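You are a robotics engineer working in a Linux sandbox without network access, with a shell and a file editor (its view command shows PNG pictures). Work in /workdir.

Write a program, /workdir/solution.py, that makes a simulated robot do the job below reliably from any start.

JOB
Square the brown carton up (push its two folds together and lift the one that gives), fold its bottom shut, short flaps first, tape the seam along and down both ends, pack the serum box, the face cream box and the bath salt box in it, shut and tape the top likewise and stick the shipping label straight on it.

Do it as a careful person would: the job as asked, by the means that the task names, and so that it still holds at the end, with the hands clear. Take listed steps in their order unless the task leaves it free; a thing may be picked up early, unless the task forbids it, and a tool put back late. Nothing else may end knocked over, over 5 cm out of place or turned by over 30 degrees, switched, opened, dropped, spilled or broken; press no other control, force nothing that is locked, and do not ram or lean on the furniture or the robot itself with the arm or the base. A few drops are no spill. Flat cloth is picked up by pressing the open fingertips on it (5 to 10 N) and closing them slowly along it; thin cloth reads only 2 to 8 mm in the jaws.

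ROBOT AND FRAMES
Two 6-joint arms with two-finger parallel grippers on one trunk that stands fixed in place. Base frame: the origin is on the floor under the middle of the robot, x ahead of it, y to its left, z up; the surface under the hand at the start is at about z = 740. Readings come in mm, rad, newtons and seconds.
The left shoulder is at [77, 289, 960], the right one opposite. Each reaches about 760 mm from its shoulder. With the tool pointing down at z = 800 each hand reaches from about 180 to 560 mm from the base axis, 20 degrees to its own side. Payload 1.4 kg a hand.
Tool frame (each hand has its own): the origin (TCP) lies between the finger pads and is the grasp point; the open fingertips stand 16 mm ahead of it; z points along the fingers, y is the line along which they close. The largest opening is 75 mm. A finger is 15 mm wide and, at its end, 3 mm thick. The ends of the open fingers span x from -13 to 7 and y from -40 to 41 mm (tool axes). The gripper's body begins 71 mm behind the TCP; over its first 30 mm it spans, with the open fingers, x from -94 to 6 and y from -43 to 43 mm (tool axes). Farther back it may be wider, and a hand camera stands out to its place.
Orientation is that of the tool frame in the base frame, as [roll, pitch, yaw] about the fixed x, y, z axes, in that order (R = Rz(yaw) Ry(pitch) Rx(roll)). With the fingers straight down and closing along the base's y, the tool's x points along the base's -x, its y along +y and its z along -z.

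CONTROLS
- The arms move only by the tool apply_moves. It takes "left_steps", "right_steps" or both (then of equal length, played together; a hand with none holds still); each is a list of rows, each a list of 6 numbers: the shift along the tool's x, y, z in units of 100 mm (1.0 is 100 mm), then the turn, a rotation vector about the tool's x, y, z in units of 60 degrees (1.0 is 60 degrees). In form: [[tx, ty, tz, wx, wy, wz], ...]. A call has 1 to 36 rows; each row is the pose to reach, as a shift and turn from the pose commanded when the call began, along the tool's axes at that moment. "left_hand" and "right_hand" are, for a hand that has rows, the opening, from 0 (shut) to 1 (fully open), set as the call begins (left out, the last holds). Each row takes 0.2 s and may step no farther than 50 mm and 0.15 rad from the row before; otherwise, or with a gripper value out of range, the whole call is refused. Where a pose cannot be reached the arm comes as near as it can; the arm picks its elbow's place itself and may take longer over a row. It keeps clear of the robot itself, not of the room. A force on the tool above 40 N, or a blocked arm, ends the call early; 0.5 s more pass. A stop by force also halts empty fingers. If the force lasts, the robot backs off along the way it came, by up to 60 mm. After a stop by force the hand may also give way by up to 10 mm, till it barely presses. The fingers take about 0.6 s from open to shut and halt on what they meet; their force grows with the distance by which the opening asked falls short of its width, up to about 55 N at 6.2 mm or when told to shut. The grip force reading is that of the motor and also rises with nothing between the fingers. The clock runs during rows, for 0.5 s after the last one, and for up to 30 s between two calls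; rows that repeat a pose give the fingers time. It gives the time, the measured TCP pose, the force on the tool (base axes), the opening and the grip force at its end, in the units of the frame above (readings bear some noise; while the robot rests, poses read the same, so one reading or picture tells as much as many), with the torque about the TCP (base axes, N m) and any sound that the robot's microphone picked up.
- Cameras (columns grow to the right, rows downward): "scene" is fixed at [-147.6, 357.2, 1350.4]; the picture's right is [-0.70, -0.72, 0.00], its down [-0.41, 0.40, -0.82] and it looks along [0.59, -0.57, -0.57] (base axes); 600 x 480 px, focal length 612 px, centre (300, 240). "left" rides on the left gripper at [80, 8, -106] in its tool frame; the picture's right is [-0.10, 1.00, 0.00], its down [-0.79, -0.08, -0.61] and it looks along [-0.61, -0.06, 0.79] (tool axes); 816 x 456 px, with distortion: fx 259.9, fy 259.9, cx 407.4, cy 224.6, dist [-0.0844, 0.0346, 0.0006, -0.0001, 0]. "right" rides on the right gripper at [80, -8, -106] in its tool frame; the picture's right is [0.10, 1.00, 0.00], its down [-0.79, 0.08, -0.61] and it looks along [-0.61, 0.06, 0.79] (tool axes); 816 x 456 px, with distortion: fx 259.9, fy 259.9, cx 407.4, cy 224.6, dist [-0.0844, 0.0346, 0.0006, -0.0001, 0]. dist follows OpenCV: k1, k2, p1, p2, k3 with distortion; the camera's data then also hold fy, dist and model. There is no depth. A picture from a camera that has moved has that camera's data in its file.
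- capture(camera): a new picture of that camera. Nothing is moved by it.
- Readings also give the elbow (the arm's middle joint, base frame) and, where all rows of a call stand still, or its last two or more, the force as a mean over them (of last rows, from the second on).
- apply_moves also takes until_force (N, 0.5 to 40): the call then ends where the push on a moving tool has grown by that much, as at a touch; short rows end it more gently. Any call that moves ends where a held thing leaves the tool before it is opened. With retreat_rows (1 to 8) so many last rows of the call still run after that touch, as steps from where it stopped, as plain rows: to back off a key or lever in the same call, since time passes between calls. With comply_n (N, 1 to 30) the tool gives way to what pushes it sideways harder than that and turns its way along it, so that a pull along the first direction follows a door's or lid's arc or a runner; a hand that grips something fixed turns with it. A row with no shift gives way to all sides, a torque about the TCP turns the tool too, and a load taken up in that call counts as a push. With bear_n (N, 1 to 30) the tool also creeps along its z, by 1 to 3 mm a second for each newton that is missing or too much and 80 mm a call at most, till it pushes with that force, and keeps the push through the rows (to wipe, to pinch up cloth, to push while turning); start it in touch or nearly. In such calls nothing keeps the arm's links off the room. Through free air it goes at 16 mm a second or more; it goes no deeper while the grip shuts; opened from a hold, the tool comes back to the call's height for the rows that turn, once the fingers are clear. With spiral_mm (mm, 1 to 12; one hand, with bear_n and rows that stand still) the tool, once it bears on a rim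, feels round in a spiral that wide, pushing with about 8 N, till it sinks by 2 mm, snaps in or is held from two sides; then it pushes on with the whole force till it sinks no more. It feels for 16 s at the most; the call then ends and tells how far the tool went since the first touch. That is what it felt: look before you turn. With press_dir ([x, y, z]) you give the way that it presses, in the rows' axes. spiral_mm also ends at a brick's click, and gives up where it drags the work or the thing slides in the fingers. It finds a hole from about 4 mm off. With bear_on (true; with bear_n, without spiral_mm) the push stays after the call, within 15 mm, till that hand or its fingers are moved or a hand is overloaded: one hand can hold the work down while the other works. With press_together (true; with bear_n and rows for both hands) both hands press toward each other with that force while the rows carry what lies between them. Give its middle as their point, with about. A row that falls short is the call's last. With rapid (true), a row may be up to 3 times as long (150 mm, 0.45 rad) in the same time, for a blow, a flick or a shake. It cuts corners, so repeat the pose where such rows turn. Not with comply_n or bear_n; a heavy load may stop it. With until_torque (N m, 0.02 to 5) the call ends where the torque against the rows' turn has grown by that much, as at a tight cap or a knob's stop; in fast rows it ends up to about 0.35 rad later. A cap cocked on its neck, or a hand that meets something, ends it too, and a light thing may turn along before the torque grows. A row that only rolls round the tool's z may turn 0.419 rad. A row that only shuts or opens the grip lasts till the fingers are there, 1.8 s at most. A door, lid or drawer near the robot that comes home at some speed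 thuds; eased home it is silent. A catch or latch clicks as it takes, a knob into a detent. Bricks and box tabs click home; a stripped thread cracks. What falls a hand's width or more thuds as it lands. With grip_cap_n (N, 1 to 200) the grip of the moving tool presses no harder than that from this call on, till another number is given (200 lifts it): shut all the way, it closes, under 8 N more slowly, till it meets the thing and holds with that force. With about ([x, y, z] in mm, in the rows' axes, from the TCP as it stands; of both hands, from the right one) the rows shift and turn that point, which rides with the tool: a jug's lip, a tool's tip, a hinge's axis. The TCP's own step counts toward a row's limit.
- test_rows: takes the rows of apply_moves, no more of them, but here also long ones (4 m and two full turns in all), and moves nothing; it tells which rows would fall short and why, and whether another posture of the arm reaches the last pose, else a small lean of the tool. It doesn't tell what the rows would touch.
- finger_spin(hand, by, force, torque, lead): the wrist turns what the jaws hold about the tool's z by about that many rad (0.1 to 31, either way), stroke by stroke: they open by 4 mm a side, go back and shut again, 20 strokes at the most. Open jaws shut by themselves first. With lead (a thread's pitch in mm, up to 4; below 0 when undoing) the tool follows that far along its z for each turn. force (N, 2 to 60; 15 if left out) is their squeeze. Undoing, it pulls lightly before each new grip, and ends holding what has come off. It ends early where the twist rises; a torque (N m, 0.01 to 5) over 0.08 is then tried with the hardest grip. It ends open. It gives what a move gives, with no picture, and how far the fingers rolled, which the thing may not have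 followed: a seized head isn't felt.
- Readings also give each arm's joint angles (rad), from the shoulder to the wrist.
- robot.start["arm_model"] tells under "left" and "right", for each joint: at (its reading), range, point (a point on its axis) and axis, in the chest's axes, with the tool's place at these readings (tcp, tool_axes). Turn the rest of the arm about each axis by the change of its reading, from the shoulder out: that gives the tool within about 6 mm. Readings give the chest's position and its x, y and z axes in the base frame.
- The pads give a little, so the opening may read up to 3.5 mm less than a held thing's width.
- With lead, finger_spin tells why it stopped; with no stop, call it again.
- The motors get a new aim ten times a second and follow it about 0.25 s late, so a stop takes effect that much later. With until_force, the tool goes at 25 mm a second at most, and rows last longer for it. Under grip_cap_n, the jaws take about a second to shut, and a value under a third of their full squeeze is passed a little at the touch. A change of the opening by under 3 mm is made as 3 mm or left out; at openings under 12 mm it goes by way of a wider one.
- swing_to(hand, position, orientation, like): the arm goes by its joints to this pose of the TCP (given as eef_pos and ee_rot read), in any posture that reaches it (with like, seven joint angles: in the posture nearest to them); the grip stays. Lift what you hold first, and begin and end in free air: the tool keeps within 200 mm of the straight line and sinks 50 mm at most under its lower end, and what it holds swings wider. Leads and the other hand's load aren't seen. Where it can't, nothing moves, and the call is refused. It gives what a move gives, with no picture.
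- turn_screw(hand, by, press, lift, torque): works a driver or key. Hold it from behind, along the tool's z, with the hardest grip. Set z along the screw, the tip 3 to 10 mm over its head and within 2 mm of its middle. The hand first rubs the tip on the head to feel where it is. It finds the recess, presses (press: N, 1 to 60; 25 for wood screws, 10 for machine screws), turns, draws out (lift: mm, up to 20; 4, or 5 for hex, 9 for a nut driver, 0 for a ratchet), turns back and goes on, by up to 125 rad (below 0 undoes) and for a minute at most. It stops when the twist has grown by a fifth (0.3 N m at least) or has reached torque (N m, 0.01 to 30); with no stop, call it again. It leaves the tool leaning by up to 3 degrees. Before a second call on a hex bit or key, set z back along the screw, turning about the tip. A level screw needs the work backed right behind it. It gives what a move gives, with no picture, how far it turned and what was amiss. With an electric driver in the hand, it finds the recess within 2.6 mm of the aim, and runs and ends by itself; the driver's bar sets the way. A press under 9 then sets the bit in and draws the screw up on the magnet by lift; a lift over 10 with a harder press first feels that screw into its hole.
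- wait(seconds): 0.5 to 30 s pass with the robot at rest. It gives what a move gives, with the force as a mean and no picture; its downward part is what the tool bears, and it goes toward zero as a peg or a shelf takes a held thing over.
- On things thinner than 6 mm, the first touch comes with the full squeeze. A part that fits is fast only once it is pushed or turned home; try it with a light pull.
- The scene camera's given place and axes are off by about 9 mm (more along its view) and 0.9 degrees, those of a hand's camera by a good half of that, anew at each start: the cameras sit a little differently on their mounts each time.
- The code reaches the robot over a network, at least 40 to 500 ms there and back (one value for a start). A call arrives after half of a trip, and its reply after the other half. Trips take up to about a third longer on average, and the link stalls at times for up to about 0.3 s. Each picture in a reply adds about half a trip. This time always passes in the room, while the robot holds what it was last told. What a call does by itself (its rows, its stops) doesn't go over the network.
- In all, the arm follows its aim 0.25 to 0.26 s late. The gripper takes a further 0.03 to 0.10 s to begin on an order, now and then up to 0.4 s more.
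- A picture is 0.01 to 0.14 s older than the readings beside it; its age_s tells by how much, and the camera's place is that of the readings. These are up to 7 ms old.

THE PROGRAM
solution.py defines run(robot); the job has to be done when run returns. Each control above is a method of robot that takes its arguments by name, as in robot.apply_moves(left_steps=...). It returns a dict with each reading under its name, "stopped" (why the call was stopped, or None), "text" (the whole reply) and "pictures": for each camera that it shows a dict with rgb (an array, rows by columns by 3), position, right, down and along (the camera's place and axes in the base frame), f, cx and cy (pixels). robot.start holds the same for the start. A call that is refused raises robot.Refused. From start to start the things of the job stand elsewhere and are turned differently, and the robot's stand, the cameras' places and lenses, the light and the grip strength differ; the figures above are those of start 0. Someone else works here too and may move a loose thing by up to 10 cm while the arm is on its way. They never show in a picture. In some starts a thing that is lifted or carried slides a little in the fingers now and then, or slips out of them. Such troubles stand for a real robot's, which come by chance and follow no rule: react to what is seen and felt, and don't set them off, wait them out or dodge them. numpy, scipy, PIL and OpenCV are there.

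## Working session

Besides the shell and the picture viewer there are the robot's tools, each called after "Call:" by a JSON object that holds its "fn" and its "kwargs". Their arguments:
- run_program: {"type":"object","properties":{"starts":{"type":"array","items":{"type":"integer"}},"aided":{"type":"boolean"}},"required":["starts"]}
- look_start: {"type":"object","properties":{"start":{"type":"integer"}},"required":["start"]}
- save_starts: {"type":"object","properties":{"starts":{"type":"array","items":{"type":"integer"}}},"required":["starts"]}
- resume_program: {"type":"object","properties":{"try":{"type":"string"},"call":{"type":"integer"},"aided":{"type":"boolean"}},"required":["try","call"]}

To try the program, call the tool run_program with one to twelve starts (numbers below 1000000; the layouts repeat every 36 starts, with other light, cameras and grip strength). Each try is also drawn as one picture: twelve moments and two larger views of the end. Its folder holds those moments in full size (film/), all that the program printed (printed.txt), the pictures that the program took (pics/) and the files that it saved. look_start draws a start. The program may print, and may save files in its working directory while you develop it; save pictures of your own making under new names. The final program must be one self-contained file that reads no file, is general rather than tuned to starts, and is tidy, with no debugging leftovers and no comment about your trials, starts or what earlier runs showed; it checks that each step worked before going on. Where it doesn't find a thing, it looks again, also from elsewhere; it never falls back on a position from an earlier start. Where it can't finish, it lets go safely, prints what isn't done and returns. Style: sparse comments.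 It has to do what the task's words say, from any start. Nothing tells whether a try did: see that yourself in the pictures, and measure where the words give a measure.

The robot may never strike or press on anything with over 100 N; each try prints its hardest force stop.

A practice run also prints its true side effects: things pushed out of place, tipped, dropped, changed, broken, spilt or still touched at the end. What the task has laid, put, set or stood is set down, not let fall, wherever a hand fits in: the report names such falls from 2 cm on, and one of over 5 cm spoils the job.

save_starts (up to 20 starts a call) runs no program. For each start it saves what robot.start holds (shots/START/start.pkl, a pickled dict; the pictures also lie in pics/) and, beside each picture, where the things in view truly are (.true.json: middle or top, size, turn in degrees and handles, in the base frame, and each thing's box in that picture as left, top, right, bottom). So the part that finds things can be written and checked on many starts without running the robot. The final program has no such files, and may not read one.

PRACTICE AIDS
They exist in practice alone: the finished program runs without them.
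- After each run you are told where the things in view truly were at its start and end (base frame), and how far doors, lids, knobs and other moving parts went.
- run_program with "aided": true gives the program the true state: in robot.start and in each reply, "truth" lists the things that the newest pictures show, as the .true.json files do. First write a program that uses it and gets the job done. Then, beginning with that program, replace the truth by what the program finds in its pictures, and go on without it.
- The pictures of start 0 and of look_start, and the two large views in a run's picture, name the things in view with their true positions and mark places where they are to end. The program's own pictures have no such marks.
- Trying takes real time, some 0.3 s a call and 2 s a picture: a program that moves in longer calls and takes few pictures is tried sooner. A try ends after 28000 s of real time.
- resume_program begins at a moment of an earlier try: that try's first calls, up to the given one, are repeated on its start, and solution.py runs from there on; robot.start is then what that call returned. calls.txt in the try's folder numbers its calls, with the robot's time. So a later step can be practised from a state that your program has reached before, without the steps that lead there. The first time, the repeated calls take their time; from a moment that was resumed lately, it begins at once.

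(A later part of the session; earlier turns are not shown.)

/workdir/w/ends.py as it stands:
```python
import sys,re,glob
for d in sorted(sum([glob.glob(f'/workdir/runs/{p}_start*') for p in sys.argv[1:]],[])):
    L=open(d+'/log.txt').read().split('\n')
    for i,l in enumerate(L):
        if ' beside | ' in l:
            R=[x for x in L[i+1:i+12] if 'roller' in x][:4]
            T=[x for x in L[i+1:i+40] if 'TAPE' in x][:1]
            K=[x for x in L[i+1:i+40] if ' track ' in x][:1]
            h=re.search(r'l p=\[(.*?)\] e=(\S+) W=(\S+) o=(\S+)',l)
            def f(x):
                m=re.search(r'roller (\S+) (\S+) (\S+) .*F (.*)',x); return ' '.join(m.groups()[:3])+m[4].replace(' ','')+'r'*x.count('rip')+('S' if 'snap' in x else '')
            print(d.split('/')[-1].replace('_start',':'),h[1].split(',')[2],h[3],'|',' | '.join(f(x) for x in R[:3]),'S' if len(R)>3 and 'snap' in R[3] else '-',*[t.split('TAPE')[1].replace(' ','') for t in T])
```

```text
truly, at the end (base frame, mm): brown carton middle [528.0, -200.0, 792.0], turned -44.0 degrees; shipping label middle [505.0, -230.0, 845.0], turned -135.0 degrees; brown carton back top flap middle [452.0, -287.0, 843.0], turned to 90.2 degrees (shut 90.0, open 0.0); brown carton back wall middle [425.0, -314.0, 792.0], turned to 92.5 degrees (shut 90.0, open 0.0); brown carton left top flap middle [425.0, -204.0, 839.0], turned to 90.0 degrees (shut 90.0, open 0.0); brown carton right top flap middle [528.0, -310.0, 839.0], turned to 90.0 degrees (shut 90.0, open 0.0); brown carton front top flap middle [501.0, -227.0, 843.0], turned to 90.3 degrees (shut 90.0, open 0.0); brown carton left wall middle [396.0, -179.0, 792.0], turned to 87.5 degrees (shut 90.0, open 0.0); brown carton right wall middle [556.0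, -335.0, 792.0], turned to 87.5 degrees (shut 90.0, open 0.0); red tape gun middle [422.0, -600.0, 769.0], turned -15.0 degrees; face oil bottle middle [600.0, 455.0, 777.0], turned -90.0 degrees; wrapped face soap middle [595.0, 540.0, 759.0], turned -90.0 degrees; pink pyjama shorts middle [621.0, 234.0, 781.0], its own corners (two of the hem, then the upper outer ends) [[577.0, 249.0, 745.0], [585.0, 138.0, 746.0], [698.0, 134.0, 745.0], [720.0, 263.0, 747.0]], the middle of its top edge [649.0, 168.0, 745.0], 17% lying open; washing basket middle [625.0, 214.0, 780.0], turned -90.0 degrees; balm stick middle [600.0, 620.0, 767.0], turned -90.0 degrees
truly, parts that move: brown carton front bottom flap turns from 90 (shut) to 0 (open) degrees: 0 at the start, -13.7 to 90.3 on the way, 90 at the end; brown carton left bottom flap turns from 90 (shut) to 0 (open) degrees: 0 at the start, 0 to 158 on the way, 89.7 at the end; brown carton back bottom flap turns from 90 (shut) to 0 (open) degrees: 0 at the start, -18.2 to 90.2 on the way, 90 at the end; brown carton left wall turns from 90 (shut) to 0 (open) degrees: 2 at the start, 2 to 135 on the way, 87.5 at the end; brown carton back wall turns from 90 (shut) to 0 (open) degrees: 178 at the start, 45 to 178 on the way, 92.5 at the end; brown carton left top flap turns from 90 (shut) to 0 (open) degrees: 0 at the start, -14.8 to 160.3 on the way, 90 at the end; brown carton front top flap turns from 90 (shut) to 0 (open) degrees: 0 at the start, -17.2 to 90.3 on the way, 90.3 at the end; brown carton back top flap turns from 90 (shut) to 0 (open) degrees: 0 at the start, -12.1 to 90.3 on the way, 90.2 at the end
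calls 397 t 975.6 truth used | 0 | done

start 116: the program ran to its end; ended at 921 s after 435 calls; force stops 0; side effects: none; picture: runs/101_start116/film.png
truly, at the start (base frame, mm): brown carton middle [520.0, -98.0, 742.0], turned -115.0 degrees; serum box middle [376.0, 185.0, 759.0], turned 93.0 degrees; brown carton inside top [479.0, -79.0, 818.0], turned -115.0 degrees; face cream box middle [472.0, 286.0, 760.0], turned -77.0 degrees; bath salt box middle [501.0, 121.0, 756.0], turned 26.0 degrees; shipping label middle [617.0, 182.0, 815.0], turned -105.0 degrees; brown carton back bottom flap middle [375.0, -195.0, 751.0], turned to 0.0 degrees (shut 90.0, open 0.0); brown carton front bottom flap middle [439.0, -60.0, 742.0], turned to 0.0 degrees (shut 90.0, open 0.0); brown carton left bottom flap middle [458.0, -30.0, 748.0], turned to 0.0 degrees (shut 90.0, open 0.0); brown carton right bottom flap middle [363.0, -229.0, 744.0], turned to -0.0 degrees (shut 90.0, open 0.0); brown carton back wall middle [455.0, -234.0, 751.0], turned to 178.0 degrees (shut 90.0, open 0.0); brown carton left wall middle [535.0, -67.0, 748.0], turned to 2.0 degrees (shut 90.0, open 0.0); brown carton right wall middle [440.0, -266.0, 744.0], turned to 2.0 degrees (shut 90.0, open 0.0); brown carton back top flap middle [535.0, -272.0, 751.0], turned to 0.0 degrees (shut 90.0, open 0.0); brown carton front top flap middle [600.0, -136.0, 742.0], turned to 0.0 degrees (shut 90.0, open 0.0); brown carton left top flap middle [611.0, -103.0, 748.0], turned to 0.0 degrees (shut 90.0, open 0.0)
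truly, at the end (base frame, mm): brown carton middle [545.0, -157.0, 792.0], turned -45.0 degrees; shipping label middle [516.0, -192.0, 845.0], turned -135.0 degrees; brown carton back top flap middle [466.0, -242.0, 843.0], turned to 90.3 degrees (shut 90.0, open 0.0); brown carton back wall middle [439.0, -269.0, 792.0], turned to 92.0 degrees (shut 90.0, open 0.0); brown carton left top flap middle [441.0, -160.0, 838.0], turned to 91.5 degrees (shut 90.0, open 0.0); brown carton right top flap middle [543.0, -266.0, 839.0], turned to 90.0 degrees (shut 90.0, open 0.0); brown carton front top flap middle [517.0, -184.0, 843.0], turned to 90.3 degrees (shut 90.0, open 0.0); brown carton left wall middle [413.0, -134.0, 792.0], turned to 88.0 degrees (shut 90.0, open 0.0); brown carton right wall middle [570.0, -293.0, 792.0], turned to 88.0 degrees (shut 90.0, open 0.0); red tape gun middle [540.0, -509.0, 769.0], turned 19.0 degrees
truly, parts that move: brown carton back bottom flap turns from 90 (shut) to 0 (open) degrees: 0 at the start, -12.9 to 90.5 on the way, 90 at the end; brown carton front bottom flap turns from 90 (shut) to 0 (open) degrees: 0 at the start, -12 to 90.6 on the way, 90.2 at the end; brown carton left bottom flap turns from 90 (shut) to 0 (open) degrees: 0 at the start, 0 to 165.1 on the way, 89.9 at the end; brown carton right bottom flap turns from 90 (shut) to 0 (open) degrees: -0 at the start, -0.1 to 164.5 on the way, 89.9 at the end; brown carton back wall turns from 90 (shut) to 0 (open) degrees: 178 at the start, 45 to 178 on the way, 92 at the end; brown carton left wall turns from 90 (shut) to 0 (open) degrees: 2 at the start, 2 to 135 on the way, 88 at the end; brown carton right wall turns from 90 (shut) to 0 (open) degrees: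 2 at the start, 2 to 135 on the way, 88 at the end; brown carton back top flap turns from 90 (shut) to 0 (open) degrees: 0 at the start, -12.5 to 90.4 on the way, 90.3 at the end
calls 435 t 921.2 truth used | 0 | RETRY stopped in row 6 (left hand): the arm was blocked (hand on somet | done

start 110: the program ran to its end; ended at 914 s after 441 calls; force stops 0; side effects: none; picture: runs/101_start110/film.png
truly, at the start (base frame, mm): brown carton middle [474.0, -281.0, 742.0], turned -90.0 degrees; serum box middle [347.0, 15.0, 759.0], turned -178.0 degrees; brown carton inside top [429.0, -282.0, 818.0], turned -90.0 degrees; face cream box middle [414.0, 85.0, 760.0], turned -91.0 degrees; bath salt box middle [430.0, -63.0, 756.0], turned -22.0 degrees; shipping label middle [582.0, -28.0, 815.0], turned -109.0 degrees; brown carton left bottom flap middle [389.0, -247.0, 748.0], turned to 0.0 degrees (shut 90.0, open 0.0); brown carton front bottom flap middle [385.0, -282.0, 742.0], turned to 0.0 degrees (shut 90.0, open 0.0); brown carton left wall middle [474.0, -246.0, 748.0], turned to 2.0 degrees (shut 90.0, open 0.0); brown carton back bottom flap middle [386.0, -432.0, 751.0], turned to 0.0 degrees (shut 90.0, open 0.0); brown carton left top flap middle [559.0, -246.0, 748.0], turned to 0.0 degrees (shut 90.0, open 0.0); brown carton back wall middle [475.0, -431.0, 751.0], turned to 178.0 degrees (shut 90.0, open 0.0); brown carton front top flap middle [563.0, -281.0, 742.0], turned to 0.0 degrees (shut 90.0, open 0.0); brown carton back top flap middle [563.0, -431.0, 751.0], turned to 0.0 degrees (shut 90.0, open 0.0); face oil bottle middle [650.0, 455.0, 777.0], turned -90.0 degrees; label feeder middle [607.0, -37.0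, 777.0], turned -109.0 degrees
truly, at the end (base frame, mm): brown carton middle [552.0, -179.0, 792.0], turned -46.0 degrees; shipping label middle [528.0, -209.0, 845.0], turned -136.0 degrees; brown carton back top flap middle [474.0, -264.0, 843.0], turned to 90.3 degrees (shut 90.0, open 0.0); brown carton back wall middle [446.0, -291.0, 792.0], turned to 92.6 degrees (shut 90.0, open 0.0); brown carton left top flap middle [449.0, -181.0, 839.0], turned to 90.2 degrees (shut 90.0, open 0.0); brown carton right top flap middle [549.0, -288.0, 839.0], turned to 90.6 degrees (shut 90.0, open 0.0); brown carton front top flap middle [524.0, -205.0, 843.0], turned to 90.3 degrees (shut 90.0, open 0.0); brown carton left wall middle [421.0, -155.0, 792.0], turned to 87.4 degrees (shut 90.0, open 0.0); brown carton right wall middle [577.0, -315.0, 792.0], turned to 87.4 degrees (shut 90.0, open 0.0); red tape gun middle [434.0, -618.0, 769.0], turned 16.0 degrees; face oil bottle middle [650.0, 455.0, 777.0], turned -90.0 degrees; wrapped face soap middle [645.0, 540.0, 759.0], turned -90.0 degrees; pink pyjama shorts middle [671.0, 234.0, 781.0], its own corners (two of the hem, then the upper outer ends) [[627.0, 249.0, 745.0], [635.0, 138.0, 746.0], [748.0, 134.0, 745.0], [770.0, 263.0, 747.0]], the middle of its top edge [699.0, 168.0, 745.0], 17% lying open
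truly, parts that move: brown carton left bottom flap turns from 90 (shut) to 0 (open) degrees: 0 at the start, 0 to 159.1 on the way, 89.7 at the end; brown carton front bottom flap turns from 90 (shut) to 0 (open) degrees: 0 at the start, -12.6 to 90.3 on the way, 90 at the end; brown carton left wall turns from 90 (shut) to 0 (open) degrees: 2 at the start, 2 to 135 on the way, 87.4 at the end; brown carton back bottom flap turns from 90 (shut) to 0 (open) degrees: 0 at the start, -20.4 to 90.2 on the way, 90 at the end; brown carton left top flap turns from 90 (shut) to 0 (open) degrees: 0 at the start, -14.9 to 159.7 on the way, 90.2 at the end; brown carton back wall turns from 90 (shut) to 0 (open) degrees: 178 at the start, 45 to 178 on the way, 92.6 at the end; brown carton front top flap turns from 90 (shut) to 0 (open) degrees: 0 at the start, -15.5 to 90.3 on the way, 90.3 at the end; brown carton back top flap turns from 90 (shut) to 0 (open) degrees: 0 at the start, -12.9 to 90.3 on the way, 90.3 at the end
calls 441 t 913.5 truth used | 0 | RETRY the tape does not take | MOVED the gun has moved | RETRY stopped in row 5 (right hand): the held thing left the tool; the | done

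start 123: the program ran to its end; ended at 899 s after 430 calls; force stops 0; side effects: none; picture: runs/101_start123/film.png
truly, at the start (base frame, mm): brown carton middle [573.0, -269.0, 742.0], turned -117.0 degrees; serum box middle [420.0, 46.0, 759.0], turned 167.0 degrees; brown carton inside top [534.0, -249.0, 818.0], turned -117.0 degrees; face cream box middle [557.0, 139.0, 760.0], turned -95.0 degrees; bath salt box middle [538.0, -18.0, 756.0], turned -118.0 degrees; shipping label middle [670.0, -7.0, 815.0], turned -94.0 degrees; brown carton back bottom flap middle [426.0, -362.0, 751.0], turned to 0.0 degrees (shut 90.0, open 0.0); brown carton right bottom flap middle [413.0, -395.0, 744.0], turned to -0.0 degrees (shut 90.0, open 0.0); brown carton front bottom flap middle [494.0, -229.0, 742.0], turned to 0.0 degrees (shut 90.0, open 0.0); brown carton left bottom flap middle [514.0, -199.0, 748.0], turned to 0.0 degrees (shut 90.0, open 0.0); brown carton back wall middle [505.0, -403.0, 751.0], turned to 178.0 degrees (shut 90.0, open 0.0); brown carton right wall middle [489.0, -434.0, 744.0], turned to 2.0 degrees (shut 90.0, open 0.0); brown carton left wall middle [589.0, -238.0, 748.0], turned to 2.0 degrees (shut 90.0, open 0.0); brown carton back top flap middle [584.0, -443.0, 751.0], turned to 0.0 degrees (shut 90.0, open 0.0); brown carton right top flap middle [564.0, -473.0, 744.0], turned to -0.0 degrees (shut 90.0, open 0.0); brown carton front top flap middle [652.0, -310.0, 742.0], turned to 0.0 degrees (shut 90.0, open 0.0)
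truly, at the end (base frame, mm): brown carton middle [527.0, -177.0, 792.0], turned -45.0 degrees; shipping label middle [503.0, -209.0, 845.0], turned -135.0 degrees; brown carton back top flap middle [450.0, -263.0, 843.0], turned to 90.3 degrees (shut 90.0, open 0.0); brown carton back wall middle [423.0, -290.0, 792.0], turned to 92.1 degrees (shut 90.0, open 0.0); brown carton left top flap middle [423.0, -181.0, 839.0], turned to 89.9 degrees (shut 90.0, open 0.0); brown carton right top flap middle [527.0, -286.0, 839.0], turned to 89.9 degrees (shut 90.0, open 0.0); brown carton front top flap middle [500.0, -204.0, 843.0], turned to 90.1 degrees (shut 90.0, open 0.0); brown carton left wall middle [395.0, -155.0, 792.0], turned to 87.9 degrees (shut 90.0, open 0.0); brown carton right wall middle [555.0, -312.0, 792.0], turned to 87.9 degrees (shut 90.0, open 0.0); red tape gun middle [576.0, -623.0, 769.0], turned -12.0 degrees
truly, parts that move: brown carton back bottom flap turns from 90 (shut) to 0 (open) degrees: 0 at the start, -25.8 to 90.1 on the way, 90 at the end; brown carton right bottom flap turns from 90 (shut) to 0 (open) degrees: -0 at the start, -0 to 159.9 on the way, 89.7 at the end; brown carton front bottom flap turns from 90 (shut) to 0 (open) degrees: 0 at the start, -12.4 to 90.4 on the way, 90 at the end; brown carton left bottom flap turns from 90 (shut) to 0 (open) degrees: 0 at the start, 0 to 163.1 on the way, 89.7 at the end; brown carton back wall turns from 90 (shut) to 0 (open) degrees: 178 at the start, 45 to 178 on the way, 92.1 at the end; brown carton right wall turns from 90 (shut) to 0 (open) degrees: 2 at the start, 2 to 135 on the way, 87.9 at the end; brown carton left wall turns from 90 (shut) to 0 (open) degrees: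 2 at the start, 2 to 135 on the way, 87.9 at the end; brown carton back top flap turns from 90 (shut) to 0 (open) degrees: 0 at the start, -12 to 90.3 on the way, 90.3 at the end
calls 430 t 899.4 truth used | 0 | RETRY the face cream box is not in the hand | done

start 131: the program ran to its end; ended at 1044 s after 384 calls; force stops 0; side effects: none; picture: runs/101_start131/film.png
truly, at the start (base frame, mm): brown carton middle [335.0, -254.0, 742.0], turned -57.0 degrees; serum box middle [238.0, 44.0, 759.0], turned -89.0 degrees; brown carton inside top [298.0, -278.0, 818.0], turned -57.0 degrees; face cream box middle [399.0, 90.0, 760.0], turned -87.0 degrees; bath salt box middle [406.0, -37.0, 756.0], turned 45.0 degrees; shipping label middle [530.0, -1.0, 815.0], turned -69.0 degrees; brown carton back bottom flap middle [341.0, -428.0, 751.0], turned to 0.0 degrees (shut 90.0, open 0.0); brown carton back wall middle [416.0, -380.0, 751.0], turned to 178.0 degrees (shut 90.0, open 0.0); brown carton front bottom flap middle [260.0, -302.0, 742.0], turned to 0.0 degrees (shut 90.0, open 0.0); brown carton left bottom flap middle [245.0, -271.0, 748.0], turned to 0.0 degrees (shut 90.0, open 0.0); brown carton left wall middle [316.0, -225.0, 748.0], turned to 2.0 degrees (shut 90.0, open 0.0); brown carton back top flap middle [491.0, -332.0, 751.0], turned to 0.0 degrees (shut 90.0, open 0.0); brown carton front top flap middle [410.0, -206.0, 742.0], turned to 0.0 degrees (shut 90.0, open 0.0); brown carton left top flap middle [387.0, -179.0, 748.0], turned to 0.0 degrees (shut 90.0, open 0.0); face oil bottle middle [600.0, 455.0, 777.0], turned -90.0 degrees; wrapped face soap middle [595.0, 540.0, 759.0], turned -90.0 degrees
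truly, at the end (base frame, mm): brown carton middle [537.0, -176.0, 792.0], turned -45.0 degrees; shipping label middle [517.0, -206.0, 845.0], turned -136.0 degrees; brown carton back top flap middle [460.0, -262.0, 843.0], turned to 90.2 degrees (shut 90.0, open 0.0); brown carton back wall middle [433.0, -289.0, 792.0], turned to 92.6 degrees (shut 90.0, open 0.0); brown carton left top flap middle [434.0, -179.0, 839.0], turned to 90.0 degrees (shut 90.0, open 0.0); brown carton right top flap middle [536.0, -285.0, 839.0], turned to 90.0 degrees (shut 90.0, open 0.0); brown carton front top flap middle [510.0, -203.0, 843.0], turned to 90.3 degrees (shut 90.0, open 0.0); brown carton left wall middle [406.0, -153.0, 792.0], turned to 87.4 degrees (shut 90.0, open 0.0); brown carton right wall middle [564.0, -311.0, 792.0], turned to 87.4 degrees (shut 90.0, open 0.0); face oil bottle middle [600.0, 455.0, 777.0], turned -90.0 degrees; wrapped face soap middle [595.0, 540.0, 759.0], turned -90.0 degrees; pink pyjama shorts middle [621.0, 234.0, 781.0], its own corners (two of the hem, then the upper outer ends) [[577.0, 249.0, 745.0], [585.0, 138.0, 746.0], [698.0, 134.0, 745.0], [720.0, 263.0, 747.0]], the middle of its top edge [649.0, 168.0, 745.0], 17% lying open; red tape gun middle [408.0, -698.0, 769.0], turned -1.0 degrees; washing basket middle [625.0, 214.0, 780.0], turned -90.0 degrees; balm stick middle [600.0, 620.0, 767.0], turned -90.0 degrees
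truly, parts that move: brown carton back bottom flap turns from 90 (shut) to 0 (open) degrees: 0 at the start, -18 to 90.3 on the way, 90 at the end; brown carton back wall turns from 90 (shut) to 0 (open) degrees: 178 at the start, 45 to 178 on the way, 92.6 at the end; brown carton front bottom flap turns from 90 (shut) to 0 (open) degrees: 0 at the start, -12.8 to 90.3 on the way, 90 at the end; brown carton left bottom flap turns from 90 (shut) to 0 (open) degrees: 0 at the start, 0 to 157.9 on the way, 89.7 at the end; brown carton left wall turns from 90 (shut) to 0 (open) degrees: 2 at the start, 2 to 135 on the way, 87.4 at the end; brown carton back top flap turns from 90 (shut) to 0 (open) degrees: 0 at the start, -11 to 90.3 on the way, 90.2 at the end; brown carton front top flap turns from 90 (shut) to 0 (open) degrees: 0 at the start, -13.3 to 90.3 on the way, 90.3 at the end; brown carton left top flap turns from 90 (shut) to 0 (open) degrees: 0 at the start, -14.2 to 160.7 on the way, 90 at the end
calls 384 t 1043.2 truth used | 0 | done

start 137: the program ran to its end; ended at 968 s after 403 calls; force stops 0; side effects: none; picture: runs/101_start137/film.png
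truly, at the start (base frame, mm): brown carton middle [424.0, -235.0, 742.0], turned -103.0 degrees; serum box middle [252.0, 80.0, 759.0], turned -102.0 degrees; brown carton inside top [381.0, -225.0, 818.0], turned -103.0 degrees; face cream box middle [345.0, 141.0, 760.0], turned -85.0 degrees; bath salt box middle [397.0, 18.0, 756.0], turned -70.0 degrees; shipping label middle [500.0, 3.0, 815.0], turned -75.0 degrees; brown carton left bottom flap middle [350.0, -181.0, 748.0], turned to 0.0 degrees (shut 90.0, open 0.0); brown carton front bottom flap middle [338.0, -215.0, 742.0], turned to 0.0 degrees (shut 90.0, open 0.0); brown carton left wall middle [432.0, -200.0, 748.0], turned to 2.0 degrees (shut 90.0, open 0.0); brown carton back bottom flap middle [304.0, -361.0, 751.0], turned to 0.0 degrees (shut 90.0, open 0.0); brown carton back wall middle [390.0, -381.0, 751.0], turned to 178.0 degrees (shut 90.0, open 0.0); brown carton left top flap middle [515.0, -220.0, 748.0], turned to 0.0 degrees (shut 90.0, open 0.0); brown carton front top flap middle [511.0, -255.0, 742.0], turned to 0.0 degrees (shut 90.0, open 0.0); brown carton back top flap middle [477.0, -401.0, 751.0], turned to 0.0 degrees (shut 90.0, open 0.0); label feeder middle [526.0, 10.0, 777.0], turned -75.0 degrees; face oil bottle middle [600.0, 505.0, 777.0], turned -90.0 degrees
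truly, at the end (base frame, mm): brown carton middle [531.0, -203.0, 792.0], turned -48.0 degrees; shipping label middle [505.0, -228.0, 845.0], turned -139.0 degrees; brown carton back top flap middle [444.0, -279.0, 843.0], turned to 90.6 degrees (shut 90.0, open 0.0); brown carton back wall middle [416.0, -305.0, 792.0], turned to 89.6 degrees (shut 90.0, open 0.0); brown carton left top flap middle [424.0, -199.0, 835.0], turned to 96.5 degrees (shut 90.0, open 0.0); brown carton right top flap middle [523.0, -309.0, 833.0], turned to 98.8 degrees (shut 90.0, open 0.0); brown carton front top flap middle [503.0, -228.0, 843.0], turned to 90.8 degrees (shut 90.0, open 0.0); brown carton left wall middle [399.0, -170.0, 792.0], turned to 90.4 degrees (shut 90.0, open 0.0); red tape gun middle [372.0, -593.0, 769.0], turned 4.0 degrees; face oil bottle middle [600.0, 505.0, 777.0], turned -90.0 degrees; pink pyjama shorts middle [621.0, 284.0, 781.0], its own corners (two of the hem, then the upper outer ends) [[577.0, 299.0, 745.0], [585.0, 188.0, 746.0], [698.0, 184.0, 745.0], [720.0, 313.0, 747.0]], the middle of its top edge [649.0, 218.0, 745.0], 17% lying open; washing basket middle [625.0, 264.0, 780.0], turned -90.0 degrees; wrapped face soap middle [595.0, 590.0, 759.0], turned -90.0 degrees
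truly, parts that move: brown carton left bottom flap turns from 90 (shut) to 0 (open) degrees: 0 at the start, 0 to 163.4 on the way, 89.9 at the end; brown carton front bottom flap turns from 90 (shut) to 0 (open) degrees: 0 at the start, -11.9 to 90.7 on the way, 90.2 at the end; brown carton left wall turns from 90 (shut) to 0 (open) degrees: 2 at the start, 2 to 135 on the way, 90.4 at the end; brown carton back bottom flap turns from 90 (shut) to 0 (open) degrees: 0 at the start, -22 to 90.7 on the way, 90 at the end; brown carton back wall turns from 90 (shut) to 0 (open) degrees: 178 at the start, 45 to 178 on the way, 89.6 at the end; brown carton left top flap turns from 90 (shut) to 0 (open) degrees: 0 at the start, -13.7 to 160.1 on the way, 96.5 at the end; brown carton front top flap turns from 90 (shut) to 0 (open) degrees: 0 at the start, -14.1 to 90.8 on the way, 90.8 at the end; brown carton back top flap turns from 90 (shut) to 0 (open) degrees: 0 at the start, -12 to 90.7 on the way, 90.6 at the end
calls 403 t 967.6 truth used | 0 | MOVED the bath salt box had to be slid | done

start 128: the program ran to its end; ended at 955 s after 447 calls; force stops 0; side effects: none; picture: runs/101_start128/film.png
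truly, at the start (base frame, mm): brown carton middle [462.0, -226.0, 742.0], turned -109.0 degrees; serum box middle [363.0, 21.0, 759.0], turned 68.0 degrees; brown carton inside top [420.0, -211.0, 818.0], turned -109.0 degrees; face cream box middle [456.0, 87.0, 760.0], turned -86.0 degrees; bath salt box middle [475.0, -19.0, 756.0], turned -138.0 degrees; shipping label middle [623.0, -16.0, 815.0], turned -88.0 degrees; brown carton back bottom flap middle [330.0, -339.0, 751.0], turned to 0.0 degrees (shut 90.0, open 0.0); brown carton front bottom flap middle [378.0, -197.0, 742.0], turned to 0.0 degrees (shut 90.0, open 0.0); brown carton back wall middle [414.0, -368.0, 751.0], turned to 178.0 degrees (shut 90.0, open 0.0); brown carton left bottom flap middle [393.0, -165.0, 748.0], turned to 0.0 degrees (shut 90.0, open 0.0); brown carton right bottom flap middle [322.0, -374.0, 744.0], turned to -0.0 degrees (shut 90.0, open 0.0); brown carton left wall middle [473.0, -192.0, 748.0], turned to 2.0 degrees (shut 90.0, open 0.0); brown carton right wall middle [403.0, -401.0, 744.0], turned to 2.0 degrees (shut 90.0, open 0.0); brown carton back top flap middle [498.0, -396.0, 751.0], turned to 0.0 degrees (shut 90.0, open 0.0); brown carton front top flap middle [546.0, -254.0, 742.0], turned to 0.0 degrees (shut 90.0, open 0.0); brown carton left top flap middle [554.0, -219.0, 748.0], turned to 0.0 degrees (shut 90.0, open 0.0)
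truly, at the end (base frame, mm): brown carton middle [538.0, -165.0, 792.0], turned -45.0 degrees; shipping label middle [516.0, -197.0, 845.0], turned -135.0 degrees; brown carton back top flap middle [461.0, -251.0, 843.0], turned to 90.3 degrees (shut 90.0, open 0.0); brown carton back wall middle [434.0, -278.0, 792.0], turned to 92.1 degrees (shut 90.0, open 0.0); brown carton left top flap middle [435.0, -169.0, 839.0], turned to 90.0 degrees (shut 90.0, open 0.0); brown carton right top flap middle [537.0, -274.0, 839.0], turned to 90.3 degrees (shut 90.0, open 0.0); brown carton front top flap middle [511.0, -192.0, 843.0], turned to 90.3 degrees (shut 90.0, open 0.0); brown carton left wall middle [407.0, -143.0, 792.0], turned to 87.9 degrees (shut 90.0, open 0.0); brown carton right wall middle [565.0, -300.0, 792.0], turned to 87.9 degrees (shut 90.0, open 0.0); red tape gun middle [514.0, -635.0, 769.0], turned -4.0 degrees
truly, parts that move: brown carton back bottom flap turns from 90 (shut) to 0 (open) degrees: 0 at the start, -30.4 to 90.2 on the way, 90 at the end; brown carton front bottom flap turns from 90 (shut) to 0 (open) degrees: 0 at the start, -11.9 to 90.4 on the way, 90 at the end; brown carton back wall turns from 90 (shut) to 0 (open) degrees: 178 at the start, 45 to 178 on the way, 92.1 at the end; brown carton left bottom flap turns from 90 (shut) to 0 (open) degrees: 0 at the start, 0 to 165.6 on the way, 89.7 at the end; brown carton right bottom flap turns from 90 (shut) to 0 (open) degrees: -0 at the start, -0 to 161.7 on the way, 89.7 at the end; brown carton left wall turns from 90 (shut) to 0 (open) degrees: 2 at the start, 2 to 135 on the way, 87.9 at the end; brown carton right wall turns from 90 (shut) to 0 (open) degrees: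 2 at the start, 2 to 135 on the way, 87.9 at the end; brown carton back top flap turns from 90 (shut) to 0 (open) degrees: 0 at the start, -13.9 to 90.3 on the way, 90.3 at the end
calls 447 t 955.0 truth used | 0 | MOVED the bath salt box has moved | done
```

```bash
cd /workdir
grep -nE "RETRY|failed|MOVED|AGAIN|not done|leant|out of reach, app|blocked|thud|Error" runs/101_*/log.txt | sed 's/runs\/101_start//; s/\/log.txt//' | cut -c1-170; python w/ends.py 101
```

```text
110:63:   # 110  left hand out of reach, approached as far as the arm can: row 1 (row 1: the arm can't take that pose from this posture; short by 0.0 mm and 0.052 rad)
110:174:   # 282  left hand out of reach, approached as far as the arm can: row 1 (row 1: the arm can't take that pose from this posture; short by 0.0 mm and 0.07 rad)
110:205:    RETRY the tape does not take
110:214:    MOVED the gun has moved
110:224:    RETRY stopped in row 5 (right hand): the held thing left the tool; the commanded pose is now the measured one
112:106:    RETRY stopped in row 7 (left hand): the force on the tool passed its limit at 40 N (the readings are from after the stop); the commanded pose is now the measu
112:129:    RETRY the tape does not take
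116:214:   # 349 stopped in row 6 (left hand): the arm was blocked (hand on something outside); the commanded pose is now the measured one
116:215:    RETRY stopped in row 6 (left hand): the arm was blocked (hand on something outside); the commanded pose is now the measured one
116:216:breaking off: stopped in row 6 (left hand): the arm was blocked (hand on something outside); the commanded pose is now the measured one
123:168:    RETRY the face cream box is not in the hand
128:176:    MOVED the bath salt box has moved
137:143:    MOVED the bath salt box had to be slid
148:153:    RETRY the bath salt box is not in the hand
149:180:    MOVED the serum box has moved
149:199:   # 314  left hand out of reach, approached as far as the arm can: row 1 (row 1: the arm can't take that pose from this posture; short by 0.0 mm and 0.087 rad)
101:110 925 [0,1,-13] | -144 2 -14[0,0,0]rrrrr | -125 -6 -11[4,0,-1]r | -123 -3 -77[5,0,-1]r S [1.0,1.0,1.0]
101:110 856 [0,0,-11] | -139 -1 -14[0,0,1]rrrrr | -120 -12 -12[5,1,0]r | -120 -4 -77[5,1,0]rrS S [1.0,1.0,1.0]
101:111 925 [0,0,-12] | -148 2 -13[1,1,-1]rrrr | -123 -8 -13[3,-1,0]r | -121 0 -77[4,-1,0]r - [1.0,1.0,1.0]
101:111 855 [0,0,-12] | -143 1 -14[1,1,0]rrrrr | -124 -8 -13[5,1,-1]r | -123 -4 -78[5,1,-1]rrS S [1.0,1.0,1.0]
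101:112 930 [0,-1,-11] | -142 1 -14[-1,-1,1]S | -117 -14 -9[4,1,0] | -117 -3 -80[4,-1,1] - [0.07,0.0,0.0]
101:112 926 [0,1,-12] | -139 0 -15[1,1,0]rrrrr | -116 -12 -8[7,4,-2]r | -114 -4 -77[6,1,-1]r - [0.83,1.0,1.0]
101:112 856 [0,-1,-11] | -138 0 -13[0,0,1]rrrr | -118 -10 -13[5,1,0]r | -119 -2 -80[5,0,0]rrS S [1.0,1.0,1.0]
101:113 923 [0,1,-13] | -135 -1 -13[1,1,0]rrrr | -116 -7 -13[4,0,0]r | -116 -1 -78[5,0,-1]r - [0.95,1.0,1.0]
101:113 858 [3,-2,-14] | -136 0 -12[0,0,1]rrrrr | -118 -8 -12[4,0,0]r | -118 1 -77[4,-1,0]rrS S [1.0,1.0,1.0]
101:114 928 [0,0,-12] | -142 2 -13[-1,-1,1]rrrrr | -126 -3 -11[5,0,-1]r | -126 1 -77[6,0,-1]r - [0.98,1.0,0.83]
101:114 855 [0,1,-11] | -142 0 -12[0,0,0]rrrrr | -126 -3 -13[4,-1,0]r | -127 -1 -77[6,1,-1]rrS S [0.95,1.0,1.0]
101:116 926 [0,1,-12] | -142 2 -13[0,0,0]rrrrr | -122 -5 -11[4,0,-1]r | -122 2 -77[6,0,-1]r - [0.9,1.0,1.0]
101:116 857 [0,-2,-12] | -135 0 -13[1,1,0]rrS | -115 -8 -12[4,0,0] | -115 0 -77[5,0,-1]rrS S [0.52,0.67,1.0]
101:123 928 [0,0,-13] | -141 0 -13[1,0,0]rrrrr | -123 -6 -11[5,1,-1]r | -123 0 -77[6,1,-2]r - [0.93,1.0,1.0]
101:123 854 [0,1,-13] | -142 1 -13[0,0,0]rrrrr | -126 -6 -12[6,1,-2]r | -125 -1 -78[6,1,-2]rrS S [0.86,1.0,1.0]
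101:128 926 [-1,1,-13] | -141 1 -13[0,1,0]rrrr | -119 -9 -13[4,0,0]r | -118 -3 -79[5,1,0]r - [1.0,1.0,0.33]
101:128 928 [0,0,-12] | -139 1 -13[0,0,0]rrrr | -118 -8 -13[4,0,-1]r | -116 -3 -78[6,1,-1]r - [1.0,1.0,1.0]
101:128 856 [0,0,-12] | -139 0 -14[0,0,0]rrrr | -122 -8 -14[6,1,-1]r | -123 -1 -80[5,0,0]rrS S [0.79,1.0,1.0]
101:131 928 [0,0,-11] | -141 1 -12[1,1,0]rrrr | -121 -7 -11[6,1,-2]r | -119 -3 -78[6,1,-1]r - [1.0,1.0,1.0]
101:131 854 [0,0,-11] | -139 1 -12[0,-1,0]rrrr | -121 -9 -14[4,0,0]r | -121 -4 -79[6,1,-1]rrS S [0.93,1.0,1.0]
101:137 927 [0,0,-11] | -139 0 -13[0,0,1]rrrr | -120 -10 -10[6,2,-1]r | -120 -2 -78[6,1,-1]r S [0.88,1.0,1.0]
101:137 851 [0,1,-13] | -142 1 -12[0,0,0]rrrrr | -121 -9 -11[4,0,0]r | -120 -1 -79[5,0,0]rrS S [0.9,1.0,0.83]
101:148 928 [0,-1,-11] | -143 1 -13[0,0,0]rrrr | -123 -9 -11[5,1,-1]r | -121 -4 -79[5,0,0]r - [0.88,1.0,0.83]
101:148 854 [0,0,-11] | -141 0 -15[-1,-1,2]rrrr | -122 -11 -13[5,1,0]r | -122 -4 -79[5,0,0]rrS S [0.98,1.0,0.67]
101:149 923 [2,-1,-12] | -142 1 -12[0,0,0]rrrrr | -120 -8 -11[4,1,0] | -118 -2 -79[5,0,0]r - [0.94,1.0,1.0]
101:149 847 [0,1,-9] | -145 -3 -14[2,2,-1]rrrr | -125 -10 -12[6,1,-2]r | -126 -1 -78[5,0,0]rrS S [1.0,1.0,1.0]
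```

```bash
cd /workdir; for s in 110 112; do echo == $s; grep -B14 -A22 "does not take" runs/101_start$s/log.txt | grep -v "^    way" | cut -c1-150 | sed 's/| r p=.*//'; done
```

```text
== 110
[313] t=676.6 track Carton [495, -237, -44, -2, 87, 89, 43, 46] err [2, -2, 1, 1, -2, -2, -2, -1] 0.5 168 1
[313] t=676.6 real=1291 cpu=86    ===== taping its top
[315] spot gun 50 [327, -698, 11] err [4, -4, 0] [0.66, 43.0, 0.54]
[317] t=684.6 gun gripped | l p=[297,381,978] e=[-3,1,-2]/0 W=[0,0,1] o=0.0 
[320] confirm [0, 3, -1] 0.7 51 true [-2, 2, -1]
[321] t=692.5 halfway | l p=[438,-185,871] e=[0,-2,-4]/0 W=[-1,1,-6] o=74.8 
[322] t=693.7 held | l p=[438,-183,858] e=[0,0,-2]/0 W=[2,-2,-12] o=35.6 
[324]  roller 180 27 -30 beta 80 skew 3 -5 F [0, 0, -5]
[325]  roller 112 29 -29 beta 85 skew 3 -5 F [-3, 0, -6]
      truly [-2, 2, -1] rim [843.0, 843.0] gun ([56, 2, 82], 87, [738.0, 1059.0])
[328]  roller 110 17 -13 beta 84 skew 2 -3 F [-5, -3, 1]
      truly [-2, 2, -1] rim [843.0, 843.0] gun ([58, 3, 83], 84, [754.0, 1078.0])
    RETRY the tape does not take
breaking off: the tape does not take
[342] t=727.7 track Sealed [490, -233, -46, 0, 90, 90, 90, 90] err [0, 0, 0, 3, 1, -1, 37, 37] 0.59 128 1
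[342] TAPE [0.02, 0.17, 0.0]
[344] spot gun 50 [385, -689, 7] err [14, -3, 0] [0.82, 26.0, 0.32]
[346] spot gun 130 [377, -687, 7] err [6, -1, 0] [0.7, 52.0, 1.1]
    MOVED the gun has moved
starting over: the gun has moved
[348] spot gun 50 [374, -688, 8] err [3, -2, 1] [0.56, 37.0, 0.56]
[350] t=743.8 gun gripped | l p=[297,378,981] e=[-3,-2,1]/0 W=[0,0,-1] o=0.0 
[353] confirm [3, 0, 0] 0.75 52 true [-1, 1, 0]
[354] t=751.4 halfway | l p=[433,-173,872] e=[-5,4,-3]/1 W=[1,-1,-7] o=74.8 
[355] t=752.6 held | l p=[432,-173,858] e=[-6,4,-2]/2 W=[3,-3,-14] o=36.0 
   # 356 stopped in row 5 (right hand): the held thing left the tool; the commanded pose is now the measured one
    RETRY stopped in row 5 (right hand): the held thing left the tool; the commanded pose is now the measured one
breaking off: stopped in row 5 (right hand): the held thing left the tool; the commanded pose is now the measured one
[366] spot gun 130 [378, -725, 2] err None [0.74, 52.0, 1.15]
== 112
[197] t=469.8 track Carton [451, -256, -45, 3, 89, 89, 38, 52] err [0, -1, 0, 0, -1, -1, -1, 0] 0.6 177 1
[199] spot gun 50 [324, -727, 11] err [0, -3, 0] [0.68, 42.0, 0.52]
[201] t=480.8 gun gripped | l p=[298,380,980] e=[-2,0,0]/0 W=[0,0,0] o=0.0 
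[204] confirm [-5, -6, 2] 0.43 61 true [-8, -6, 3]
[205] t=489.5 halfway | l p=[382,-177,933] e=[-4,13,-16]/4 W=[0,-2,-6] o=74.9 
[206] t=491.0 held | l p=[390,-175,930] e=[4,15,-3]/4 W=[1,-4,-14] o=36.4 
[208]  roller 160 -1 -75 beta 85 skew 0 0 F [0, -1, 1]
[209]  roller 123 3 -66 beta 86 skew 0 0 F [-5, 0, 1]
[210]  roller 123 6 -15 beta 85 skew 1 -1 F [-5, 0, 0]
      truly [-25, -26, 6] rim [917.0, 917.0] gun ([2, 1, 33], 90, [886.0, 1204.0])
    RETRY the tape does not take
breaking off: the tape does not take
[224] t=527.6 track Sealed [425, -275, -42, 0, 90, 90, 90, 90] err [-2, 1, -1, -2, 0, 0, 48, 48] 0.52 168 1
[224] TAPE [0.07, 0.0, 0.67]
[226] spot gun 50 [325, -730, 11] err [0, -3, 1] [0.66, 42.0, 0.55]
[228] t=538.6 gun gripped | l p=[298,379,980] e=[-2,-1,0]/0 W=[0,0,0] o=0.0 
[231] confirm [2, 0, 0] 0.64 56 true [0, -1, 0]
[232] t=547.6 halfway | l p=[356,-214,949] e=[-1,0,0]/0 W=[0,-1,-7] o=74.9 
[233] t=549.2 held | l p=[361,-209,934] e=[4,5,1]/1 W=[1,-2,-13] o=35.6 
[235]  roller 158 5 -71 beta 85 skew 1 0 F [0, 0, 0]
[236]  roller 124 3 -67 beta 85 skew 0 0 F [-5, 0, 1]
[237] heard: rip roller 124 1 -17 beta 85 skew 0 0 F [-5, 1, -1]
      truly [-2, -3, 0] rim [917.0, 917.0] gun ([1, 2, 31], 90, [886.0, 1204.0])
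[240] heard: rip roller 44 0 13 beta 88 skew 0 0 F [-1, 0, -8]
[243] t=573.3 beside | l p=[430,-187,926] e=[-2,1,-4]/0 W=[0,1,-12] o=0.0 
[245] heard: rip, rip, rip, rip, rip roller -139 0 -15 beta 38 skew 0 0 F [1, 1, 0]
      truly [-2, -4, -1] rim [917.0, 917.0] gun ([-2, -1, 29], 89, [885.0, 1172.0])
[248] heard: rip roller -116 -12 -8 beta 35 skew -2 1 F [7, 4, -2]
      truly [3, -5, 2] rim [917.0, 917.0] gun ([-4, -1, 27], 89, [892.0, 1173.0])
[251] heard: rip roller -114 -4 -77 beta 37 skew 0 1 F [6, 1, -1]
```

```bash
cd /workdir; sed -n 196,250p runs/101_start116/log.txt | grep -v "^    way" | cut -c1-160 | sed 's/| r p=.*//'; echo ==== 112; sed -n 84,118p runs/101_start112/log.txt | grep -v "^    way" | cut -c1-160 | sed 's/| r p=.*//'
```

```text
[321] t=701.7 flap held | l p=[360,-206,903] e=[1,1,1]/0 W=[0,0,0] o=2.7 
[323] t=712.1 creased | l p=[409,-155,850] e=[-1,0,1]/0 W=[0,-1,-8] o=2.7 
[330] t=726.3 track Carton [494, -216, -46, -2, 93, 91, 46, 47] err [3, -1, -1, 0, 2, 2, 1, 0] 0.48 161 1
[330] t=726.3 real=1399 cpu=102    ===== taping its top
[332] spot gun 50 [370, -587, 24] err [4, -5, 1] [0.65, 32.0, 0.36]
[334] t=734.8 gun gripped | l p=[298,379,980] e=[-2,-1,0]/0 W=[0,0,0] o=0.0 
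[337] confirm [0, 2, 1] 0.72 52 true [-3, 1, 1]
[338] t=742.5 halfway | l p=[436,-161,876] e=[-3,-1,0]/0 W=[0,0,-7] o=75.1 
[339] t=743.6 held | l p=[438,-161,860] e=[-1,-1,0]/0 W=[2,-2,-13] o=35.4 
[341]  roller 152 1 -71 beta 86 skew 0 0 F [0, 0, 0]
[342] heard: rip roller 121 1 -66 beta 86 skew 1 0 F [-5, 0, 1]
[343] heard: rip, snap, rip roller 120 4 -21 beta 85 skew 1 -1 F [-5, -1, 1]
      truly [-3, 1, 1] rim [843.0, 843.0] gun ([3, -1, 35], 91, [805.0, 1124.0])
[346] heard: rip roller 60 1 16 beta 85 skew -1 0 F [-1, 0, -8]
   # 349 stopped in row 6 (left hand): the arm was blocked (hand on something outside); the commanded pose is now the measured one
    RETRY stopped in row 6 (left hand): the arm was blocked (hand on something outside); the commanded pose is now the measured one
breaking off: stopped in row 6 (left hand): the arm was blocked (hand on something outside); the commanded pose is now the measured one
   # 356  heard: snap
[363] t=787.1 track Sealed [489, -215, -45, 0, 90, 90, 90, 90] err [-1, -2, 0, 2, -2, 0, 0, 0] 0.57 128 1
[363] TAPE [0.24, 0.17, 1.0]
[365] spot gun 50 [372, -582, 30] err [7, -5, 0] [0.69, 38.0, 0.4]
[367] t=794.0 gun gripped | l p=[298,380,981] e=[-2,0,1]/0 W=[0,0,-1] o=0.0 
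[370] confirm [6, -1, 0] 0.65 38 true [1, 2, 0]
[371] t=801.5 halfway | l p=[422,-151,864] e=[-12,10,-12]/4 W=[1,-1,-7] o=74.8 
[372] t=802.7 held | l p=[419,-160,861] e=[-15,1,0]/3 W=[4,-3,-15] o=36.0 
[374]  roller 156 2 -71 beta 85 skew 1 0 F [0, 0, 0]
[375] heard: rip roller 127 1 -67 beta 85 skew 0 0 F [-5, -1, 1]
[376] heard: rip, snap, rip roller 128 2 -21 beta 85 skew 0 0 F [-5, 0, 1]
      truly [8, 1, -1] rim [843.0, 843.0] gun ([1, -1, 34], 90, [807.0, 1126.0])
   # 379  heard: snap, rip
[379] heard: snap, rip roller 62 1 14 beta 85 skew 0 0 F [-1, 0, -7]
[382] t=824.3 beside | l p=[498,-125,857] e=[-2,3,-1]/1 W=[0,-2,-12] o=0.0 
[384] heard: rip, rip, snap roller -135 0 -13 beta 38 skew 0 0 F [1, 1, 0]
      truly [8, 1, -1] rim [843.0, 843.0] gun ([-2, -4, 29], 90, [813.0, 1094.0])
[387]  roller -115 -8 -12 beta 35 skew -1 1 F [4, 0, 0]
      truly [9, 1, -1] rim [843.0, 843.0] gun ([-5, -7, 29], 89, [812.0, 1089.0])
[390] heard: rip, snap, rip roller -115 0 -77 beta 37 skew 0 0 F [5, 0, -1]
      truly [9, 1, -1] rim [843.0, 843.0] gun ([-3, -8, 27], 90, [746.0, 1028.0])
   # 393  heard: snap
[393] heard: snap roller -161 2 26 beta 61 skew 0 -1 F [0, 0, 0]
[400] spot gun 50 [371, -580, 34] err [5, -5, 1] [0.7, 39.0, 0.38]
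[403] t=858.5 track Sealed [499, -218, -46, 0, 90, 90, 90, 90] err [2, -3, 0, 2, -2, 0, 0, 0] 0.64 128 1
[403] TAPE [0.52, 0.67, 1.0]
[403] t=858.5 real=1694 cpu=106    ===== sticking the label on
==== 112
[142] t=354.8 real=676 cpu=63    ===== taping its bottom
[144] spot gun 50 [323, -726, 10] err [0, -4, 0] [0.69, 44.0, 0.56]
[146] t=365.4 gun gripped | l p=[298,379,980] e=[-2,-1,0]/0 W=[0,0,0] o=0.0 
[149] confirm [0, -7, 0] 0.59 62 true [-2, 0, 0]
[150] t=374.1 halfway | l p=[388,-195,950] e=[0,-2,1]/1 W=[-1,0,-7] o=74.9 
[151] t=375.5 held | l p=[393,-190,934] e=[5,3,1]/2 W=[0,-2,-13] o=35.9 
[153]  roller 162 3 -74 beta 85 skew 0 0 F [0, -1, 1]
[154]  roller 120 0 -68 beta 86 skew 0 0 F [-4, 0, 1]
[155] heard: rip roller 120 4 -21 beta 85 skew 0 -1 F [-5, -1, 1]
      truly [-10, -5, 1] rim [917.0, 917.0] gun ([2, 1, 32], 90, [880.0, 1198.0])
[158]  roller 42 0 13 beta 88 skew 0 0 F [-1, 0, -8]
[161] t=400.8 beside | l p=[465,-171,930] e=[2,1,-2]/0 W=[0,-1,-11] o=0.0 
   # 162  heard: snap
[163] heard: snap roller -142 1 -14 beta 38 skew 1 0 F [-1, -1, 1]
      truly [-10, -5, 1] rim [917.0, 917.0] gun ([-2, -1, 29], 89, [886.0, 1172.0])
[166]  roller -117 -14 -9 beta 34 skew -2 2 F [4, 1, 0]
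      truly [-4, -11, 2] rim [917.0, 917.0] gun ([-4, -3, 28], 88, [890.0, 1170.0])
[169]  roller -117 -3 -80 beta 37 skew 0 1 F [4, -1, 1]
      truly [-4, -11, 2] rim [917.0, 917.0] gun ([-5, -3, 26], 89, [819.0, 1104.0])
   # 172 stopped in row 7 (left hand): the force on the tool passed its limit at 40 N (the readings are from after the stop); the commanded pose is now the meas
    RETRY stopped in row 7 (left hand): the force on the tool passed its limit at 40 N (the readings are from after the stop); the commanded pose is now the mea
breaking off: stopped in row 7 (left hand): the force on the tool passed its limit at 40 N (the readings are from after the stop); the commanded pose is now the
[186] t=445.1 track Sealed [479, -300, -36, 0, 90, 90, 90, 90] err [1, -5, -1, -2, 0, 0, 46, 38] 0.46 168 2
[186] TAPE [0.07, 0.0, 0.0]
[188] confirm [-1, 0, -1] 0.57 54 true [-2, 1, 0]
[191] t=460.5 led | l p=[351,-212,963] e=[3,-3,3]/1 W=[0,1,0] o=2.9 
[197] t=469.8 track Carton [451, -256, -45, 3, 89, 89, 38, 52] err [0, -1, 0, 0, -1, -1, -1, 0] 0.6 177 1
[199] spot gun 50 [324, -727, 11] err [0, -3, 0] [0.68, 42.0, 0.52]
```

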